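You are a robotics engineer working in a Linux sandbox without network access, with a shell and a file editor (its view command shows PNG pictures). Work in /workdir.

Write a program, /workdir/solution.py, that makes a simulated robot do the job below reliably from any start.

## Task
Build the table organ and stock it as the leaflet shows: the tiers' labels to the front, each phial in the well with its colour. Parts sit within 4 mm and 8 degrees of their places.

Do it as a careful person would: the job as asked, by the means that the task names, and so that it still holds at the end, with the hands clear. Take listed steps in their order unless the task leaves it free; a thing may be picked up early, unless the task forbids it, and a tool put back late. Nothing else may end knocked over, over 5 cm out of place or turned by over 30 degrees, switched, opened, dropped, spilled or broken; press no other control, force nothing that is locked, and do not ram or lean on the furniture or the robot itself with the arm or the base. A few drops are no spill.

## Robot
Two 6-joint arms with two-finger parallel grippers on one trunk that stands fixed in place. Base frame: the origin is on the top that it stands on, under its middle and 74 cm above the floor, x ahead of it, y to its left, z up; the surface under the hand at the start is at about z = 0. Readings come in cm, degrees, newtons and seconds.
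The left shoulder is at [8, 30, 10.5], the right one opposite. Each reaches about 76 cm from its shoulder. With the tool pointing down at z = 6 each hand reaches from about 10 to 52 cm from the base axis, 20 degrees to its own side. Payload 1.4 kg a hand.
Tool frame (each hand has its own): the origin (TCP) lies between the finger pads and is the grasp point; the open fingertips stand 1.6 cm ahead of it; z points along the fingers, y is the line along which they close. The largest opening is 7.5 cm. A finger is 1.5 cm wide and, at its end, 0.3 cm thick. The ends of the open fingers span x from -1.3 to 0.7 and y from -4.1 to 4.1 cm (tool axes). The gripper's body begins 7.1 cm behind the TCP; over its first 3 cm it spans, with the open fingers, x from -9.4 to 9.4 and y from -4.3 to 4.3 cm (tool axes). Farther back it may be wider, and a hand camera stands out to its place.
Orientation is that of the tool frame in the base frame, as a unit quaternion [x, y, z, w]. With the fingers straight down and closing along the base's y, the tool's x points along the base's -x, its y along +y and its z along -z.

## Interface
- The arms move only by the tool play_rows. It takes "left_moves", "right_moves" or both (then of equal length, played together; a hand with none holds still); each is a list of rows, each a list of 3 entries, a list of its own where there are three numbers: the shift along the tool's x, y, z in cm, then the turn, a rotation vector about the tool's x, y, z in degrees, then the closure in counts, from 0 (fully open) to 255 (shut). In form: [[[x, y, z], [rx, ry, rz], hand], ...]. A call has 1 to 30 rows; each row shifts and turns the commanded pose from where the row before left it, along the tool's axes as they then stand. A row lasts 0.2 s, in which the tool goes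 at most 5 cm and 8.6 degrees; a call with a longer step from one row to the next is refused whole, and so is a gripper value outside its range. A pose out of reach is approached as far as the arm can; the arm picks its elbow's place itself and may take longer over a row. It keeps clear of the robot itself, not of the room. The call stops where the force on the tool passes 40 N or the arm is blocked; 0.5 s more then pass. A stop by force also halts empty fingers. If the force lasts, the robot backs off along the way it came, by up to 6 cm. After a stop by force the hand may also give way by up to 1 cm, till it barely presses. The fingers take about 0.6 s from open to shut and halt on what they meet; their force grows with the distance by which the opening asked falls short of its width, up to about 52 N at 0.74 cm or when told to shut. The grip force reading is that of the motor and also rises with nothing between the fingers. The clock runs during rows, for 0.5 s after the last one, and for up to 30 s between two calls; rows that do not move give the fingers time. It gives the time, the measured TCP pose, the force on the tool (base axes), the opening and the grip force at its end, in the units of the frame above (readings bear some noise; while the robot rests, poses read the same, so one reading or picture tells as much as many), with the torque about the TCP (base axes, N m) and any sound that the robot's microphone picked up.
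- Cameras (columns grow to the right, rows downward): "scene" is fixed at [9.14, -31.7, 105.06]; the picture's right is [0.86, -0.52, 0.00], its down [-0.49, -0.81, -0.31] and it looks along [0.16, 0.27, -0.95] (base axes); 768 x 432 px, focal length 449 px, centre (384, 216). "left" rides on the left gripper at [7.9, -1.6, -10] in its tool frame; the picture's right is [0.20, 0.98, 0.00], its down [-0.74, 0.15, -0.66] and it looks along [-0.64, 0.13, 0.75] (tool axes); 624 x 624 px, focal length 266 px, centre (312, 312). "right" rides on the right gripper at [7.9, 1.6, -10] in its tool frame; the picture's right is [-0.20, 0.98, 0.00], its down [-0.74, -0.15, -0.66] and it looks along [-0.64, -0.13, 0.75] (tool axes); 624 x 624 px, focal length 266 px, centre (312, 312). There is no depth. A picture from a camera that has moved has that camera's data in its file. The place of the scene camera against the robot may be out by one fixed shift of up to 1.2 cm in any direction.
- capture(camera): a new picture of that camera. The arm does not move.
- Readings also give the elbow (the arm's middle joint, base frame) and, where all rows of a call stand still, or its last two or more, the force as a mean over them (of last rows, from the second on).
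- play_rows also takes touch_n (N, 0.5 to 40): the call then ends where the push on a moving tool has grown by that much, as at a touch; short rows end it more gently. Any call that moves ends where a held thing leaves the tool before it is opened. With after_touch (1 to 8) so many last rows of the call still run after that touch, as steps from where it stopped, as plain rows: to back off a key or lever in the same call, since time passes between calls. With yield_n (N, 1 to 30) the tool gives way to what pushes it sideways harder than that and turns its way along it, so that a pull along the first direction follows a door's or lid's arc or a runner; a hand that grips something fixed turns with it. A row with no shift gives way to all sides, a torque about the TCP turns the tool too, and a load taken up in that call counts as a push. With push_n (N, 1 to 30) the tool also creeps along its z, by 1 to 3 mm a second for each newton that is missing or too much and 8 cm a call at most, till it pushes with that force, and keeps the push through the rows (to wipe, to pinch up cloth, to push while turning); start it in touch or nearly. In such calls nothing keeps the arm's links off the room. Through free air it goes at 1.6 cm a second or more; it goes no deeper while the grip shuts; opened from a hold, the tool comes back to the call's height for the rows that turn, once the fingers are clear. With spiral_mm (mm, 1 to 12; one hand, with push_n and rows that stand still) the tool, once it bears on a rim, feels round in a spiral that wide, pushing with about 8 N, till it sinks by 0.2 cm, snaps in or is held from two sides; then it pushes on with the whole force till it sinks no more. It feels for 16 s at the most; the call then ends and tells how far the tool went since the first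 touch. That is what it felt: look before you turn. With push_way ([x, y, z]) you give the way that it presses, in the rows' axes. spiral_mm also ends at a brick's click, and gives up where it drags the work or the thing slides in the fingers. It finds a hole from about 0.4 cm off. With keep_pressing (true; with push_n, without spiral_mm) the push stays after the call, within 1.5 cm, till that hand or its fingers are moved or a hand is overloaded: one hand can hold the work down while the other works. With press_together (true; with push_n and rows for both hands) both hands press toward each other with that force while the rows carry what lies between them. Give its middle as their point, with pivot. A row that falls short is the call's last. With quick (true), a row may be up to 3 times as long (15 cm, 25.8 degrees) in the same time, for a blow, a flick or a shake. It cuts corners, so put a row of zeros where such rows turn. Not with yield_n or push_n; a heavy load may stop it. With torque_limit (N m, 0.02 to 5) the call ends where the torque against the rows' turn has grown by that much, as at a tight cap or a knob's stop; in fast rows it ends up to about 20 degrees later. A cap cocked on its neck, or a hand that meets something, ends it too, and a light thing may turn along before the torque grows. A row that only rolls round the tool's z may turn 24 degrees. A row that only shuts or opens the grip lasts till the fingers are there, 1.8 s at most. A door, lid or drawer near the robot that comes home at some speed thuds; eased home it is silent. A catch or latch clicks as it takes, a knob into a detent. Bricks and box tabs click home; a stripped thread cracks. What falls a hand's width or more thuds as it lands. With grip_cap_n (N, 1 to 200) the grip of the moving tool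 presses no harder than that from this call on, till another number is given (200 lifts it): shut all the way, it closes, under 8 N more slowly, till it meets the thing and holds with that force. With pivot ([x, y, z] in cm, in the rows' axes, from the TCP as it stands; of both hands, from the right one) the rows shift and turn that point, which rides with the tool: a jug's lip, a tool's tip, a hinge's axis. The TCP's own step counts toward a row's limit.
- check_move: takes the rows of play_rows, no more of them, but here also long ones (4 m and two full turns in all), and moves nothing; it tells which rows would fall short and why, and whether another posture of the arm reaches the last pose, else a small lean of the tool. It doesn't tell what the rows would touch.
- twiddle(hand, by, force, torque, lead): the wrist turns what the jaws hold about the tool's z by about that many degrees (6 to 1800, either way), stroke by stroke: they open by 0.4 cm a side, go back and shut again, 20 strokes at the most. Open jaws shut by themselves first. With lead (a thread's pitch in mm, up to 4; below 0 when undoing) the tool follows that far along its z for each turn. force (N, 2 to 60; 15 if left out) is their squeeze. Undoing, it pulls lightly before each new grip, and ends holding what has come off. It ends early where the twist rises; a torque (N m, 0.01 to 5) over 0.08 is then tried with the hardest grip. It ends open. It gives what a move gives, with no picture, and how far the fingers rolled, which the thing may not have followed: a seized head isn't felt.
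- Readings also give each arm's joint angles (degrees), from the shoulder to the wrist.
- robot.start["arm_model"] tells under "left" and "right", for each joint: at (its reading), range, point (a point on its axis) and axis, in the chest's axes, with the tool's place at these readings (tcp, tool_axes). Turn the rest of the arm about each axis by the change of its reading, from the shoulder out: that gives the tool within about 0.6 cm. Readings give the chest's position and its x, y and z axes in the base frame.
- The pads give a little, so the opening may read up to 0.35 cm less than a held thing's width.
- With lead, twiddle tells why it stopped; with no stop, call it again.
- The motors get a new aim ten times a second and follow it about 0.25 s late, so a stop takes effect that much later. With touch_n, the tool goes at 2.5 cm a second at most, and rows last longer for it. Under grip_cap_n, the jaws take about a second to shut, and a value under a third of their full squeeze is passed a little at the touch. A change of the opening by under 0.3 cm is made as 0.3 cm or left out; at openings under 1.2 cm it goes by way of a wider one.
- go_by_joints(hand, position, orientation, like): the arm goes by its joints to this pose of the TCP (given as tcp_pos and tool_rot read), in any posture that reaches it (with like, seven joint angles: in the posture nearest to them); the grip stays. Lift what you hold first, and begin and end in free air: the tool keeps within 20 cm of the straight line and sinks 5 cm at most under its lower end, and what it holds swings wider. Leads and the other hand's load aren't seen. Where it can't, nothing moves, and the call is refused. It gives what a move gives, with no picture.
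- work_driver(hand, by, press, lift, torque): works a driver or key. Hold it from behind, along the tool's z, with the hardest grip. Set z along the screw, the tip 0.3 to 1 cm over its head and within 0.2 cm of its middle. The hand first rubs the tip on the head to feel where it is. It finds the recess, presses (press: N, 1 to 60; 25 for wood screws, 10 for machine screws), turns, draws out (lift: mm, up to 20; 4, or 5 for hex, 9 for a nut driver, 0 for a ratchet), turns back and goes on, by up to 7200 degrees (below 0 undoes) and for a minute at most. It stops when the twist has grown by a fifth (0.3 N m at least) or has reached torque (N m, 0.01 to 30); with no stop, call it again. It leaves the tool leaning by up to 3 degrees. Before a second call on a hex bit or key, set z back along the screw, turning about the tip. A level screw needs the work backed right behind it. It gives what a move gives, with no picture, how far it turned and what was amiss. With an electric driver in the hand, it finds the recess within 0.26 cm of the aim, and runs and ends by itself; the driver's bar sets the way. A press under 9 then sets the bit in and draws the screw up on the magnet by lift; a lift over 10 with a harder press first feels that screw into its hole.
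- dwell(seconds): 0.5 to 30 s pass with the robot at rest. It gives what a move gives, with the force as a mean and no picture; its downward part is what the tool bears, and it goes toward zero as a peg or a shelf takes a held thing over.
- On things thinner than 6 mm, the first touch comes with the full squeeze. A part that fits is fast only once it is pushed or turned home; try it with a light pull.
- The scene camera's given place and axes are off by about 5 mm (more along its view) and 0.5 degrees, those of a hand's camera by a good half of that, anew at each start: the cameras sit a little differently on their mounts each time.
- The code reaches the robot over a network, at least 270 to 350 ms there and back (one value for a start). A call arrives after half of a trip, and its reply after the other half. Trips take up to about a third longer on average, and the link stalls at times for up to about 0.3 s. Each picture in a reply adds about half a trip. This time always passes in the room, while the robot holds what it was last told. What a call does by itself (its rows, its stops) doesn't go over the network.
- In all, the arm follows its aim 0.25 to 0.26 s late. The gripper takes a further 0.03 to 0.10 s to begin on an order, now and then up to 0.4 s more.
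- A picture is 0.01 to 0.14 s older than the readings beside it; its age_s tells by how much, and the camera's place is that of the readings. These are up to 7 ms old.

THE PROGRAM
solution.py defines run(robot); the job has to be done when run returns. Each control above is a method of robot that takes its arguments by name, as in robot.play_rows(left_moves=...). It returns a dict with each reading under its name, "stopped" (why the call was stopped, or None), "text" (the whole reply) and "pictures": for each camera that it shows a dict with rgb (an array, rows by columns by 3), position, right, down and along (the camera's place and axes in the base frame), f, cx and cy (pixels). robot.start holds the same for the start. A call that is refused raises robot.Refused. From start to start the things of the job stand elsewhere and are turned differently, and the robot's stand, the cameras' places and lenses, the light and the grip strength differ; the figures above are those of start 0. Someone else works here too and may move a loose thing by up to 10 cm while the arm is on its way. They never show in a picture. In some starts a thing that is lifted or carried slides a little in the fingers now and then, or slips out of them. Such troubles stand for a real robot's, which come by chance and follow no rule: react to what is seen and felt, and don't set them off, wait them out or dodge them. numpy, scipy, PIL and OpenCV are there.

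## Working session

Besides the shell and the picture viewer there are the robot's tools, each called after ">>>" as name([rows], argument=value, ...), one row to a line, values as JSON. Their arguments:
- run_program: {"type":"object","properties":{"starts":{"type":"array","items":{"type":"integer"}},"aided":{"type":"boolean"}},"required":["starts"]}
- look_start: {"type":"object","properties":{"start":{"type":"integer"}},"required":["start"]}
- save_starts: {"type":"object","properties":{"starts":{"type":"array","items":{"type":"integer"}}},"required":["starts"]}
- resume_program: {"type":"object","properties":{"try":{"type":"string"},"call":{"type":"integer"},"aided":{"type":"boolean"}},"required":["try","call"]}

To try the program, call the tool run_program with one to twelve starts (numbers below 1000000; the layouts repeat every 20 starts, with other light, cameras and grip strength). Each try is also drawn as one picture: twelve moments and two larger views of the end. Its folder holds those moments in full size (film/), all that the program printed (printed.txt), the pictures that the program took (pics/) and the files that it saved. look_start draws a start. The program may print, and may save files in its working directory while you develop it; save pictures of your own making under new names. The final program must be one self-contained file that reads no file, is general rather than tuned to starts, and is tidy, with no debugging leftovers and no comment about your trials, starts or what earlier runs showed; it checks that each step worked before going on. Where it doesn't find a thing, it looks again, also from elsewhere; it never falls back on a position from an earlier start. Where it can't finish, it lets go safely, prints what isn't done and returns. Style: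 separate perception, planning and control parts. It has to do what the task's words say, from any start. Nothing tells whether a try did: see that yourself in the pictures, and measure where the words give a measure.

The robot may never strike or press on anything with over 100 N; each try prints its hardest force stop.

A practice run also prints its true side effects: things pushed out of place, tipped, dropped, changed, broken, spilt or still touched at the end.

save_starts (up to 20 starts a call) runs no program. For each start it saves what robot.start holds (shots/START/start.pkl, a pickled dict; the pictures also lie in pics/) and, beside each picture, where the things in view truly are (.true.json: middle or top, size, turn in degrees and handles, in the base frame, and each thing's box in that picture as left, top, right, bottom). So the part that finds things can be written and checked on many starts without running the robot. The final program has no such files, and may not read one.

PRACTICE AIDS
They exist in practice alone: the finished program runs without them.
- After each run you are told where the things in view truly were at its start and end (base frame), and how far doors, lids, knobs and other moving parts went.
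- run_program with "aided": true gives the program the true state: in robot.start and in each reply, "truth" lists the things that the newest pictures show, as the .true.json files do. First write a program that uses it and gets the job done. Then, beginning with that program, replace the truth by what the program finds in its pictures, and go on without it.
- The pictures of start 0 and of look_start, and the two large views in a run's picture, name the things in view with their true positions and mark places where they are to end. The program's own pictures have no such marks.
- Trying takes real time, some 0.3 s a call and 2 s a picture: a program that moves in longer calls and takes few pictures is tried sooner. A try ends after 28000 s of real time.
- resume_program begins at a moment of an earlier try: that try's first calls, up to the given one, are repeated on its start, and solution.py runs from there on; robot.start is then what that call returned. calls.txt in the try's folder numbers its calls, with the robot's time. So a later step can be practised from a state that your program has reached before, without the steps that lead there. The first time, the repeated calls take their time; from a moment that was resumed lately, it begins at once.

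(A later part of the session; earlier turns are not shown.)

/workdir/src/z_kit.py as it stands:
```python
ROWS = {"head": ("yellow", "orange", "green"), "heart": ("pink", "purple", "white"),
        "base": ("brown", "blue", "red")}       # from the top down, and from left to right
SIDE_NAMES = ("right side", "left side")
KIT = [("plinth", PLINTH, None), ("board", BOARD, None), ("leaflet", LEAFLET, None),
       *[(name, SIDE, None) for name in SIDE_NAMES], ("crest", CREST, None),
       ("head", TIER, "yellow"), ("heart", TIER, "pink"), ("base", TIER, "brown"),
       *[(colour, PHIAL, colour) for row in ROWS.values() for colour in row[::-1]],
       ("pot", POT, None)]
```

View /workdir/v/a.png

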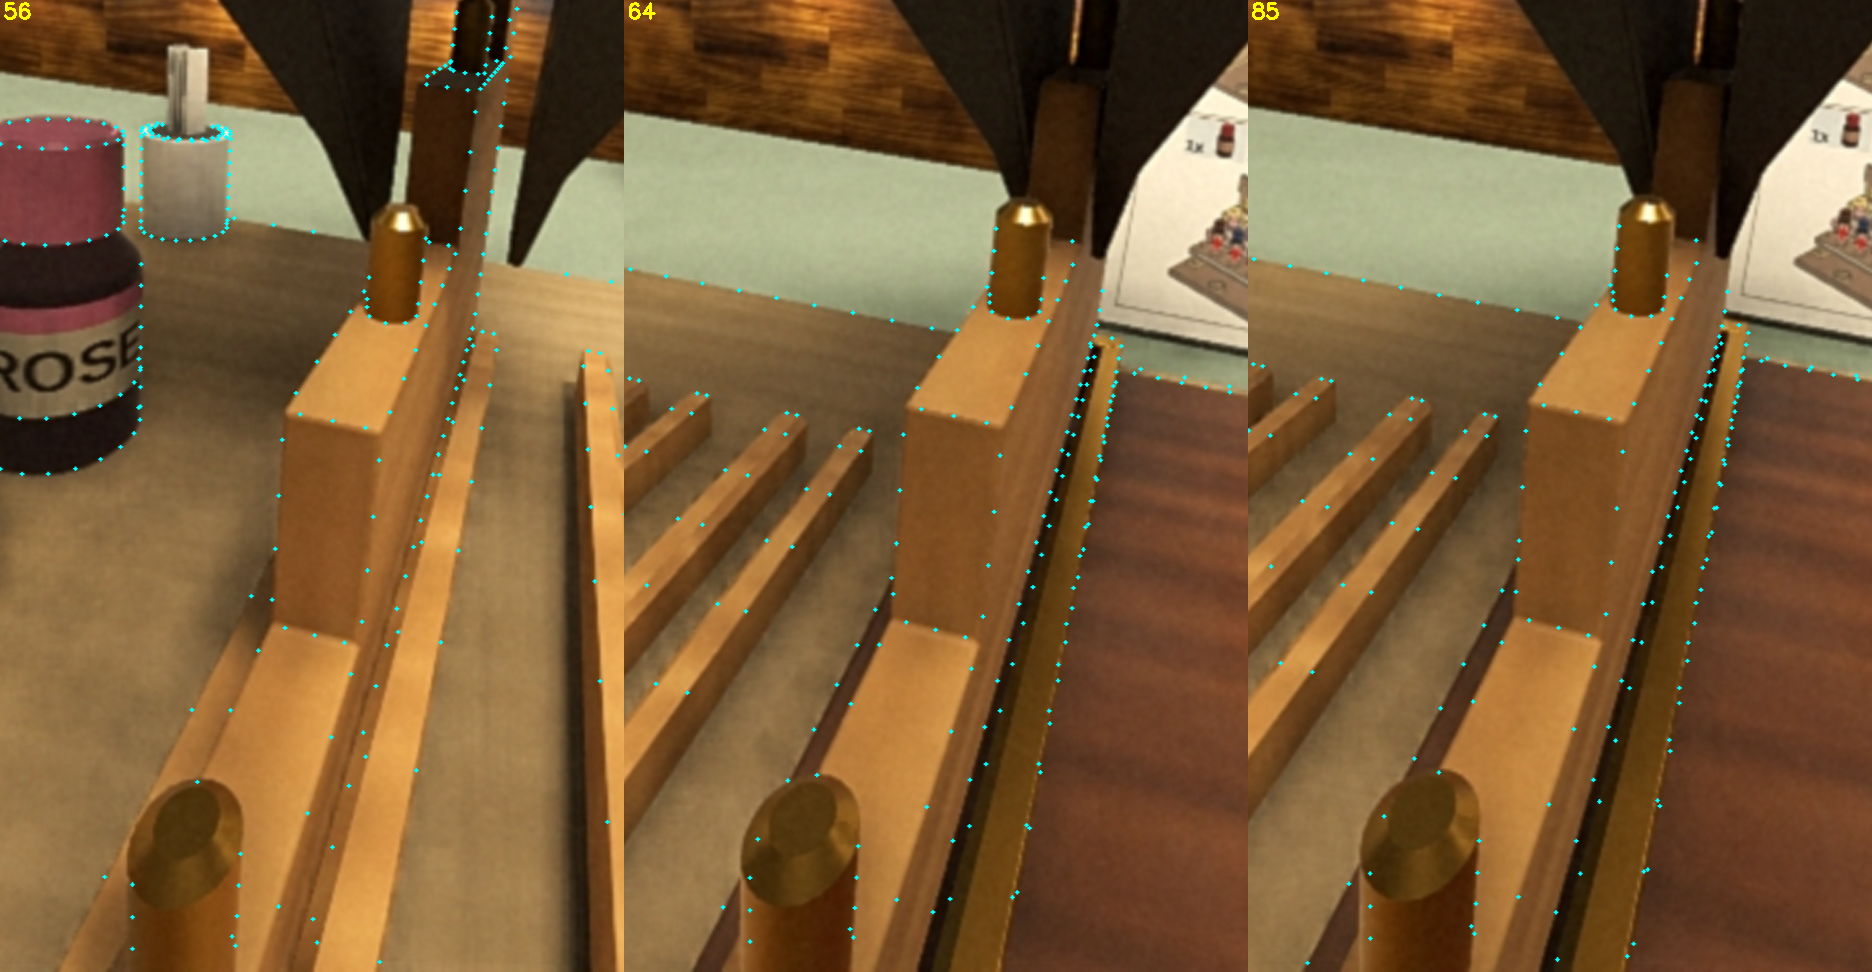

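```bash
cd /workdir; ls; wc -l src/*; cat build.sh; cat src/a_geometry.py src/b_models.py
```

```text
G.json
an.py
ba.py
build.sh
dev_solution.py
g1.py
g2.py
g3.py
geo.py
ke.py
ke2.py
lf.py
lib0.py
m.py
ov.py
pics
rl.py
runs
shots
solution.py
src
start0
sv.py
t1.py
tab.py
tp.py
tq.py
tt.py
v
vw.py
   96 src/a_geometry.py
  398 src/b_models.py
   74 src/c_world.py
  314 src/d_perception.py
   22 src/dev_log.py
   11 src/dev_truth.py
  236 src/e_planning.py
  166 src/f_control.py
   35 src/g_job.py
   10 src/z_kit.py
 1362 total
#!/bin/bash
cd /workdir/src
cat a_geometry.py b_models.py z_kit.py dev_truth.py dev_log.py c_world.py d_perception.py $(ls d_search.py 2>/dev/null) e_planning.py f_control.py g_job.py > ../dev_solution.py
cd ..
if [ "$1" = final ]; then grep -v '#DEV' dev_solution.py > solution.py; else cp dev_solution.py solution.py; fi
python -c "import solution"
"""Builds the table organ and stocks it as the leaflet shows.

The hand cameras find the parts by their edges and colours. One Kalman filter tracks the
parts together with the errors of the two arms. A planner picks grips and paths that are
clear, and each part is seated by touch and looked at afterwards.
Lengths are in cm, poses are 4 x 4 matrices in the base frame.
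"""
from collections import namedtuple

import cv2
import numpy as np
from scipy.optimize import linear_sum_assignment
from scipy.spatial.transform import Rotation

RANDOM = np.random.default_rng(1)

# ======================================================================================
# Geometry
# ======================================================================================

X, Y, Z = 0, 1, 2
POINT_DOWN = np.diag([-1.0, 1.0, -1.0, 1.0])


def shift(x=0.0, y=0.0, z=0.0):
    """Translation; like all helpers here, it takes arrays as well."""
    offset = np.stack(np.broadcast_arrays(x, y, z), -1)
    pose = np.tile(np.eye(4), offset.shape[:-1] + (1, 1))
    pose[..., :3, 3] = offset
    return pose


def turn(axis, degrees):
    angle = np.radians(degrees)
    i, j = (axis + 1) % 3, (axis + 2) % 3
    pose = np.tile(np.eye(4), np.shape(angle) + (1, 1))
    pose[..., i, i] = pose[..., j, j] = np.cos(angle)
    pose[..., j, i] = np.sin(angle)
    pose[..., i, j] = -np.sin(angle)
    return pose


def frame(rotation, position):
    pose = np.eye(4)
    pose[:3, :3] = Rotation.from_matrix(rotation).as_matrix()
    pose[:3, 3] = position
    return pose


def inverse(pose):
    back = pose.copy()
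    back[..., :3, :3] = pose[..., :3, :3].swapaxes(-1, -2)
    back[..., :3, 3:] = -back[..., :3, :3] @ pose[..., :3, 3:]
    return back


def carry(pose, points):
    return points @ pose[..., :3, :3].swapaxes(-1, -2) + pose[..., None, :3, 3]


def nudge(pose, twist):
    """Shifts a pose and turns it about its own origin; the twist is in the outer axes."""
    twist = np.asarray(twist, float)
    rotation = Rotation.from_rotvec(twist[..., 3:].reshape(-1, 3)).as_matrix()
    rotation = rotation.reshape(twist.shape[:-1] + (3, 3)) @ pose[..., :3, :3]
    moved = np.tile(np.eye(4), rotation.shape[:-2] + (1, 1))
    moved[..., :3, :3] = rotation
    moved[..., :3, 3] = pose[..., :3, 3] + twist[..., :3]
    return moved


def twist_between(start, end):
    rotation = end[..., :3, :3] @ start[..., :3, :3].swapaxes(-1, -2)
    angle = Rotation.from_matrix(rotation.reshape(-1, 3, 3)).as_rotvec()
    offset = end[..., :3, 3] - start[..., :3, 3]
    return np.concatenate([offset, angle.reshape(offset.shape)], -1)


def spread(cm, degrees):
    """Six standard deviations of a twist."""
    return np.r_[np.broadcast_to(cm, 3), np.radians(np.broadcast_to(degrees, 3))]


def length(vectors):
    return np.linalg.norm(vectors, axis=-1)


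def unit(vectors):
    return vectors / (length(vectors)[..., None] + 1e-12)


def tool_pose(point, heading, tilt):
    """The fingers point down at the point, leaning by tilt toward the heading."""
    return shift(*point) @ turn(Z, heading) @ turn(Y, -np.asarray(tilt)) @ POINT_DOWN


# ======================================================================================
# Models of the kit and of the robot
# ======================================================================================

# The tool's pose on the part, the part's width there, the opening to come in with, a cost,
# and the way (tool axes) along which the open hand leaves.
Grip = namedtuple("Grip", "pose width opening cost away", defaults=[(0, 0, -5.5)])


class Shape:
    """A part in its own frame: origin at the middle of its foot, front toward -x."""

    def __init__(self, name):
        self.name = name
        self.points = np.zeros((0, 3))      # samples on the edges
        self.tangents = np.zeros((0, 3))
        self.outlines = np.zeros((0, 4))    # samples on round sides: axis point, +-radius
        self.boxes = np.zeros((0, 2, 3))    # solids: low and high corner
        self.drums = np.zeros((0, 5))       # solids: x, y, radius, bottom, top
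        self.spots = np.zeros((0, 3))       # points on the faces, with their paints
        self.paints = []
        self.grips = []
        self.twins = np.eye(4)[None]        # turns that leave the part as it was
        self.rests = [np.eye(4)]            # the ways it can lie on a level top
        self.keys = np.zeros((1, 3))        # the points that have to meet its seat
        self.round = False
        self.squeeze = 200

    def add_edge(self, points, tangents):
        self.points = np.vstack([self.points, points])
        self.tangents = np.vstack([self.tangents, np.broadcast_to(tangents, points.shape)])

    def line(self, start, end, step=0.7):
        start, way = np.array(start, float), np.subtract(end, start)
        count = max(2, round(length(way) / step))
        self.add_edge(start + (np.arange(count)[:, None] + 0.5) / count * way, unit(way))

    def loop(self, corners, step=0.7):
        for start, end in zip(corners, corners[1:] + corners[:1]):
            self.line(start, end, step)

    def rectangle(self, xs, ys, z, step=0.7):
        self.loop([(xs[i], ys[j], z) for i, j in ((0, 0), (1, 0), (1, 1), (0, 1))], step)

    def circle(self, x, y, z, radius, count):
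        angle = np.arange(count) * 2 * np.pi / count
        out = np.c_[np.cos(angle), np.sin(angle), 0 * angle]
        self.add_edge([x, y, z] + radius * out, np.cross([0, 0, 1], out))

    def box(self, xs, ys, zs):
        self.boxes = np.vstack([self.boxes, np.sort(np.transpose([xs, ys, zs]), 0)[None]])

    def block(self, xs, ys, zs, step=0.7):
        self.box(xs, ys, zs)
        for z in zs:
            self.rectangle(xs, ys, z, step)
        for x in xs:
            for y in ys:
                self.line((x, y, zs[0]), (x, y, zs[1]), step)

    def drum(self, x, y, radius, zs, count=0):
        self.drums = np.vstack([self.drums, (x, y, radius, *zs)])
        for z in np.linspace(*zs, 2 * count + 1)[1::2]:
            self.outlines = np.vstack([self.outlines, (x, y, z, radius), (x, y, z, -radius)])

    def paint(self, name, xs, ys, zs):
        spots = np.stack(np.meshgrid(xs, ys, zs), -1).reshape(-1, 3)
        self.spots = np.vstack([self.spots, spots])
        self.paints += [name] * len(spots)

    def paint_round(self, name, radius, zs):
        for angle in np.arange(12) * np.pi / 6:
            self.paint(name, radius * np.cos(angle), radius * np.sin(angle), zs)

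    def finish(self):
        reach = self.drums[:, 2:3]
        corners = np.vstack([self.boxes.reshape(-1, 3), self.points,
                             np.c_[self.drums[:, :2] - reach, self.drums[:, 3]],
                             np.c_[self.drums[:, :2] + reach, self.drums[:, 4]]])
        limits = np.transpose([corners.min(0), corners.max(0)])
        self.corners = np.stack(np.meshgrid(*limits), -1).reshape(-1, 3)
        self.middle = limits.mean(1)
        self.radius = length(self.corners - self.middle).max()
        return self

    def edges_from(self, eye):
        """Edge samples and their tangents, with the outlines as seen from the eye."""
        toward, radius = eye[:2] - self.outlines[:, :2], self.outlines[:, 3:]
        sine = np.minimum(abs(radius) / length(toward)[:, None], 1)
        toward = unit(toward)
        rim = self.outlines[:, :3].copy()
        rim[:, :2] += abs(radius) * sine * toward
        rim[:, :2] += radius * np.sqrt(1 - sine ** 2) * toward[:, ::-1] * [1, -1]
        return (np.vstack([self.points, rim]),
                np.vstack([self.tangents, np.tile([0, 0, 1.0], (len(rim), 1))]))

    def hides(self, eye, points, skin=0.04):
        """Which of the points lie behind this part as seen from the eye."""
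        ray = points - eye
        end = 1 - 0.1 / length(ray)[:, None]
        with np.errstate(all="ignore"):
            low = (self.boxes[:, 0] + skin - eye) / ray[:, None]
            high = (self.boxes[:, 1] - skin - eye) / ray[:, None]
            enter, leave = np.minimum(low, high).max(2), np.maximum(low, high).min(2)
            hidden = ((enter < leave) & (enter < end) & (leave > 0)).any(1)
            offset = eye[:2] - self.drums[:, :2]
            a, b = (ray[:, :2] ** 2).sum(1)[:, None], ray[:, :2] @ offset.T
            root = np.sqrt(b * b - a * ((offset ** 2).sum(1) - (self.drums[:, 2] - skin) ** 2))
            low = (self.drums[:, 3] + skin - eye[2]) / ray[:, 2:]
            high = (self.drums[:, 4] - skin - eye[2]) / ray[:, 2:]
            enter = np.maximum((-b - root) / a, np.minimum(low, high))
            leave = np.minimum((-b + root) / a, np.maximum(low, high))
            return hidden | ((enter < leave) & (enter < end) & (leave > 0)).any(1)

    def distance(self, points):
        """Signed distance of the points from the solids."""
        x, y, z = np.ascontiguousarray(points.T)
        nearest = np.full(len(points), np.inf)
        outside = [[np.maximum(lo - v, v - hi) for v, lo, hi in zip((x, y, z), *box)]
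                   for box in self.boxes]
        outside += [[np.hypot(x - cx, y - cy) - radius, np.maximum(bottom - z, z - top)]
                    for cx, cy, radius, bottom, top in self.drums]
        for parts in outside:
            away = np.sqrt(sum(np.maximum(part, 0) ** 2 for part in parts))
            nearest = np.minimum(nearest, away + np.minimum(np.maximum.reduce(parts), 0))
        return nearest

    def hull(self):
        """Balls that stand for the part while it is carried."""
        axes = [np.linspace(lo, hi, int((hi - lo) / 1.5) + 2)
                for lo, hi in zip(self.corners.min(0), self.corners.max(0))]
        inner = np.stack(np.meshgrid(*axes), -1).reshape(-1, 3)
        points = np.vstack([inner[self.distance(inner) < 0.05], self.points[::3]])
        return np.c_[points, np.zeros(len(points))]


BOARD_TOP = 1.2
PLINTH_TOP = 1.58
CHANNEL_X, CHANNEL_Y, CHANNEL_TOP = 2.0, 8.8, 2.78
RING_X, RING_TOP = -9.2, 2.35
STEPS = ((-8.5, 2.36), (-3.59, 4.96), (1.41, 7.55))     # front edge and height
PIN_XS, PIN_HEIGHT = (-6.2, -1.2, 3.8), 1.5
POST_X, POST_TOP, FORK_X, FORK_BOTTOM = 6.35, 14.95, 7.41, 12.5
TIER_TOP, WELL_FLOOR, WELL_YS = 1.66, 0.5, (5.0, 0.0, -5.0)
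LEAFLET_LEAN = 29.2


def board_shape():
    """The work board with its racks, in the frame of the plinth that stands on it."""
    shape = Shape("board")
    shape.rectangle((-12.45, 14.35), (-39.3, 40.9), 0, step=1.5)
    shape.box((-12.45, 14.35), (-39.3, 40.9), (-BOARD_TOP, 0))
    for y, gap in ((14.5, 0.71), (19.0, 0.71), (-14.5, 0.59)):
        for way in (-1, 1):
            ys = (y + way * gap, y + way * (gap + 0.55))
            shape.box((-5, 7), ys, (0, 1.15))
            shape.rectangle((-5, 7), ys, 1.15, step=1.5)
    return shape.finish()


def plinth_shape():
    shape = Shape("plinth")
    shape.block((-11.45, 11.42), (-10.95, 10.95), (0, PLINTH_TOP - 0.02))
    ends, inner = (CHANNEL_X - 9.1, CHANNEL_X + 9.1), (CHANNEL_X - 8.56, CHANNEL_X + 8.56)
    for y in (-CHANNEL_Y, CHANNEL_Y):
        for z in (PLINTH_TOP - 0.02, CHANNEL_TOP - 0.04):
            shape.rectangle(ends, (y - 1.24, y + 1.24), z)
        for way in (-1, 1):
            shape.line((inner[0], y + way * 0.55, 2.55), (inner[1], y + way * 0.55, 2.55))
            shape.box(ends, (y + way * 0.55, y + way * 1.24), (PLINTH_TOP, 2.55))
            shape.box(ends, (y + way * 0.9, y + way * 1.24), (PLINTH_TOP, CHANNEL_TOP - 0.04))
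        for xs in zip(ends, inner):
            shape.line((xs[1], y - 0.55, 2.74), (xs[1], y + 0.55, 2.74), step=0.35)
            shape.box(xs, (y - 1.24, y + 1.24), (PLINTH_TOP, CHANNEL_TOP - 0.04))
    for z, radius in ((RING_TOP - 0.03, 1.54), (RING_TOP - 0.03, 1.7), (PLINTH_TOP, 1.7)):
        shape.circle(RING_X, 0, z, radius, 20)
    shape.drum(RING_X, 0, 1.7, (PLINTH_TOP, RING_TOP - 0.03))
    shape.paint("dark wood", (-4, 0, 4, 8), (-5, 0, 5), PLINTH_TOP)
    shape.paint("dark wood", -9.3, (-9, -7, -4, 4, 7, 9), PLINTH_TOP)
    return shape.finish()


def leaflet_shape():
    """The sheet lies in the y-z plane of this frame; its stand is behind it."""
    shape = Shape("leaflet")
    shape.loop([(0, -21.1, 0), (0, 21.1, 0), (0, 21.1, 30.15), (0, -21.1, 30.15)], step=1.5)
    for depth, bottom in ((4, 0), (9, 3), (14, 6)):
        shape.box((0, depth), (-21.1, 21.1), (bottom, 30.15 - 0.5 * bottom))
    shape.paint("white", -0.05, np.linspace(-19, 19, 9), (0.5, 29.7))
    shape.paint("white", -0.05, (-20.6, 20.6), np.linspace(3, 27, 6))
    shape.rests = [shift(z=0.2) @ turn(Y, LEAFLET_LEAN)]
    return shape.finish()


def side_shape():
    shape = Shape("side")
    fronts = [x for x, _ in STEPS] + [POST_X]
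    slot = (FORK_X - 0.475, FORK_X + 0.475)
    profile = [(-8.48, 0)]
    for (x, z), back, pin in zip(STEPS, fronts[1:], PIN_XS):
        profile += [(x, z), (back, z)]
        shape.box((x, 8.48), (-0.49, 0.49), (0, z))
        shape.drum(pin, 0, 0.33, (z, z + 1.2), 4)
        shape.circle(pin, 0, z, 0.33, 8)
        shape.paint("wood", (x + 1.2, x + 3.6), (-0.5, 0.5), (z - 0.7, z / 2 + 0.6))
        shape.paint("wood", (x + 0.8, x + 4), 0, z)
        shape.paint("wood", x, 0, z - 0.6)
    profile += [(POST_X, POST_TOP), (slot[0], POST_TOP), (slot[0], FORK_BOTTOM),
                (slot[1], FORK_BOTTOM), (slot[1], POST_TOP), (8.48, POST_TOP), (8.48, 0)]
    for y in (-0.49, 0.49):
        shape.loop([(x, y, z) for x, z in profile], step=0.6)
    for x, z in profile:
        shape.line((x, -0.49, z), (x, 0.49, z), step=0.33)
    shape.box((POST_X, 8.48), (-0.49, 0.49), (0, FORK_BOTTOM))
    for xs in ((POST_X, slot[0]), (slot[1], 8.48)):
        shape.box(xs, (-0.49, 0.49), (0, POST_TOP))
    shape.paint("wood", FORK_X, (-0.5, 0.5), (3, 6, 9, 11.5))
    shape.paint("wood", POST_X, 0, (9.5, 12))
    shape.keys = np.array([(-8.5, 0, 0), (8.5, 0, 0)])
    for x, z, cost in ((2.9, 5.7, 0), (3.4, 6.1, 0.3)):
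        for tilt in range(25, 61, 5):
            shape.grips.append(Grip(tool_pose((x, 0, z), 0, tilt), 1.0, 2.6,
                                    cost + abs(tilt - 35) / 20))
    return shape.finish()


def crest_shape():
    shape = Shape("crest")
    shape.block((-0.37, 0.37), (-10.37, 10.37), (0, 4.29), step=0.6)
    for way in (-1, 1):
        shape.block((-0.66, 0.66), (way * 7.57, way * 8.14), (1.35, 4.32), step=0.5)
    shape.paint("dark wood", (-0.38, 0.38), (-9.4, -6.8, 6.8, 9.4), (1.8, 3.2))
    shape.paint("dark wood", (-0.38, 0.38), (-4, 0, 4), 3.9)
    shape.paint("dark wood", 0, np.linspace(-6, 6, 5), 4.3)
    shape.twins = turn(Z, np.array([0, 180]))
    shape.keys = np.array([(0, -CHANNEL_Y, 0), (0, CHANNEL_Y, 0)])
    for y, z, cost in ((0, 3.4, 0), (1.5, 3.3, 0.6), (-3, 3.3, 1.5)):
        for tilt in range(10, 61, 5):
            pose = tool_pose((0, y, z), 90, tilt)
            shape.grips.append(Grip(pose, 0.8, 2.6, cost + abs(tilt - 30) / 20, 3.4 * pose[Z, :3]))
    return shape.finish()


def tier_shape():
    shape = Shape("tier")
    shape.block((-2.3, 2.3), (-10, 10), (0, TIER_TOP - 0.02), step=0.6)
    for y in (-CHANNEL_Y, CHANNEL_Y):
        shape.circle(0, y, TIER_TOP - 0.02, 0.4, 12)
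    for y in WELL_YS:
        shape.circle(0, y, TIER_TOP - 0.02, 1.41, 24)
    shape.paint("own", (-1.6, 0, 1.6), (-7.4, -2.5, 2.5, 7.4), TIER_TOP)
    shape.paint("own", (-1.5, 1.5), (-9.3, 9.3), TIER_TOP)
    shape.keys = np.array([(0, -CHANNEL_Y, 0), (0, CHANNEL_Y, 0)])
    # A finger in each of two wells; one in the middle well and one on the front; right across.
    for x, y, headings, width, opening, cost in (
            (0, -2.5, (0, 180), 2.6, 3.9, 0), (0, 2.5, (0, 180), 2.6, 3.9, 0),
            (-1.75, 0, (-90, 90), 1.1, 2.6, 1.5), (0, 0, (-90, 90), 4.6, 6.0, 0)):
        for heading in headings:
            for tilt in (10, 15, 20, 25, 30):
                tips = tool_pose((x, y, WELL_FLOOR + 0.42), heading, tilt)
                shape.grips.append(Grip(tips @ shift(0.05, 0, -1.55), width, opening,
                                        cost + abs(tilt - 20) / 15, (0, 0, -3.5)))
    return shape.finish()


def round_grips(shape, heights, width):
    """Grips at each lean, from straight above to that for a piece that lies on its side."""
    shape.round = True
    shape.twins = turn(Z, np.arange(0, 360, 10))
    shape.rests = [np.eye(4), shift(-shape.middle[Z], 0, width / 2) @ turn(Y, 90)]
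    for height, cost in heights:
        for tilt in [*range(15, 66, 5), *range(80, 131, 10), -60, -70, -80]:
            pose = tool_pose((0, 0, height), 0, tilt) @ shift(z=-0.4 if 0 < tilt < 55 else -0.75)
            shape.grips.append(Grip(pose, width, width + 1.5, cost + min(abs(tilt - 30), 40) / 20))


def phial_shape():
    shape = Shape("phial")
    shape.drum(0, 0, 1.34, (0.11, 3.61), 8)
    shape.drum(0, 0, 1.05, (4.27, 5.9), 4)
    shape.drum(0, 0, 1.05, (3.4, 4.5))
    for z, radius in ((0.11, 1.34), (1.22, 1.34), (4.27, 1.05), (5.9, 1.05)):
        shape.circle(0, 0, z, radius, 20)
    shape.paint("own", (-0.45, 0.45), (-0.45, 0.45), 5.92)
    shape.paint_round("own", 1.06, 5.1)
    shape.paint_round("black", 1.35, 0.65)
    shape.paint_round("black", 1.2, 3.85)
    round_grips(shape.finish(), ((2.9, 0), (3.2, 0.3)), 2.7)
    shape.squeeze = 35
    return shape


def pot_shape():
    shape = Shape("pot")
    shape.drum(0, 0, 1.4, (0, 3.37), 8)
    for z, radius in ((0, 1.4), (3.37, 1.4), (3.37, 1.15)):
        shape.circle(0, 0, z, radius, 20)
    shape.drum(0, 0, 0.7, (3.37, 6.1))
    shape.paint_round("white", 1.41, (0.7, 1.7, 2.7))
    shape.paint("white", (-0.6, 0.6), (-0.6, 0.6), -0.01)
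    round_grips(shape.finish(), ((2.4, 0), (2.7, 0.3)), 2.8)
    shape.squeeze = 35
    return shape


BOARD, PLINTH, LEAFLET = board_shape(), plinth_shape(), leaflet_shape()
SIDE, CREST, TIER, PHIAL, POT = side_shape(), crest_shape(), tier_shape(), phial_shape(), pot_shape()

# Cuts through a finger: z, near and far x, thickness (tool axes).
FINGER = ((1.55, 0.8, -0.55, 0.3), (0.8, 0.8, -1.2, 0.33), (0, 0.8, -1.8, 0.42),
          (-0.7, 0.8, -2.35, 0.55), (-1.4, 0.8, -2.9, 0.7), (-2.5, 0.7, -3.8, 1.25),
          (-3.8, 0.6, -5.5, 1.85), (-5.1, 0.5, -7.9, 2.5), (-6.3, 0.5, -9.2, 2.5))


def hand_balls(opening, sign):
    """Balls (centre, radius) that stand for the hand; sign is -1 for the left one."""
    balls = []
    for z, near, far, thickness in FINGER:
        for x in np.linspace(near, far, round((near - far) / (1 - z / 6)) + 1):
            for y in (opening / 2, opening / 2 + thickness):
                balls += [(x, y, z, 0), (x, -y, z, 0)]
    for x in np.linspace(-8.7, -0.9, 6):
        balls += [(x, y, -7.3, 0.9) for y in np.linspace(-3.6, 3.6, 5)]
    balls += [(x, y, -9.4, 2.2) for x in (-7.6, -4.8, -2) for y in (-2.5, 0, 2.5)]
    balls += [(-4.4, 0, -17.5, 9), (8.73, 1.7 * sign, -11.2, 2.3)]
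    balls += [(x, 0.2 * x * sign, -12, 1.3) for x in (2, 4, 6)]
    return np.array(balls)


def finger_outline(opening):
    """The edges of the open fingers that the hand's camera sees."""
    shape = Shape("fingers")
    near = ((0.81, 0.1, 1.55), (0.81, 0.65, -1.36), (0.51, 2.5, -5.14), (0.51, 2.5, -6.3))
    far = ((0.81, 0, 1.55), (-0.53, 0, 1.55), (-2.19, 0, -0.5), (-3.22, 0, -2.1), (-4.34, 0, -3.7))
    for way in (-1, 1):
        for chain in (near, far):
            chain = (np.array(chain) + [0, opening / 2, 0]) * [1, way, 1]
            for start, end in zip(chain, chain[1:]):
                shape.line(start, end, step=0.3)
    return shape.finish()


class Linkage:
    """One arm's kinematics. The left arm (sign -1) is the mirror image of the right one."""

    UPPER, FORE, BEND, WRIST = 26.4, 25.22, -13.76, 7.4
    SHOULDER, HAND = np.array([2.0, 10.5]), np.array([4.4, 0.0, 16.65])
    LOW = np.array([-110, -80, 28, -87, 12, -117])
    HIGH = np.array([110, 110, 160, 87, 168, 117])

    def __init__(self, sign):
        self.sign = sign
        self.foot = np.array([6.0, -30.0 * sign, 0.0])

    def links(self, joints):
        """Shoulder, elbow, pitch joint and wrist as (reach, height), and the last link's angle."""
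        angles = np.cumsum(joints[..., 1:4], -1) + [0, self.BEND, 0]
        steps = np.stack([np.sin(np.radians(angles)), np.cos(np.radians(angles))], -1)
        steps = steps * [[self.UPPER], [self.FORE], [self.WRIST]]
        steps = np.concatenate([0 * steps[..., :1, :] + self.SHOULDER, steps], -2)
        return np.cumsum(steps, -2), angles[..., 2]

    def forward(self, joints):
        points, pitch = self.links(joints)
        return (shift(*self.foot) @ turn(Z, self.sign * joints[..., 0])
                @ shift(points[..., 3, 0], 0, points[..., 3, 1]) @ turn(Y, pitch)
                @ turn(X, self.sign * (joints[..., 4] - 90))
                @ turn(Z, self.sign * joints[..., 5]) @ shift(*self.HAND))

    def backward(self, tool):
        """Joint angles for a tool pose; out of reach, the elbow comes out below its range."""
        wrist = tool[..., :3, 3] - tool[..., :3, :3] @ self.HAND - self.foot
        swing = np.degrees(np.arctan2(wrist[..., Y], wrist[..., X]))
        axes = turn(Z, -swing) @ tool
        pitch = np.arctan2(axes[..., 0, 2], axes[..., 2, 2]) % (2 * np.pi)
        yaw = -np.degrees(np.arcsin(np.clip(axes[..., 1, 2], -1, 1)))
        roll = np.degrees(np.arctan2(axes[..., 1, 0], axes[..., 1, 1]))
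        out = length(wrist[..., :2]) - self.WRIST * np.sin(pitch) - self.SHOULDER[0]
        up = wrist[..., Z] - self.WRIST * np.cos(pitch) - self.SHOULDER[1]
        cosine = (out ** 2 + up ** 2 - self.UPPER ** 2 - self.FORE ** 2) / (2 * self.UPPER * self.FORE)
        fold = np.arccos(np.clip(cosine, -1, 1))
        lean = np.degrees(np.arctan2(out, up) - np.arctan2(
            self.FORE * np.sin(fold), self.UPPER + self.FORE * np.cos(fold)))
        elbow = np.degrees(fold) - self.BEND
        return np.stack([self.sign * swing, lean, elbow, np.degrees(pitch) - lean - elbow,
                         90 + self.sign * yaw, self.sign * roll], -1)

    def margin(self, joints):
        """Degrees left to the nearest end of a joint's useful range."""
        return np.minimum(joints - self.LOW, self.HIGH - joints).min(-1)

    def gravity_levers(self, joints):
        """How far the hand's weight sinks per turn of each joint, in units of 30 cm a radian."""
        probes = joints[..., None, :] + np.vstack([np.zeros(6), np.eye(6)])
        height = (self.forward(probes) @ [-4, 0, -11, 1])[..., Z]
        return np.degrees(height[..., :1] - height[..., 1:]) / 30
```

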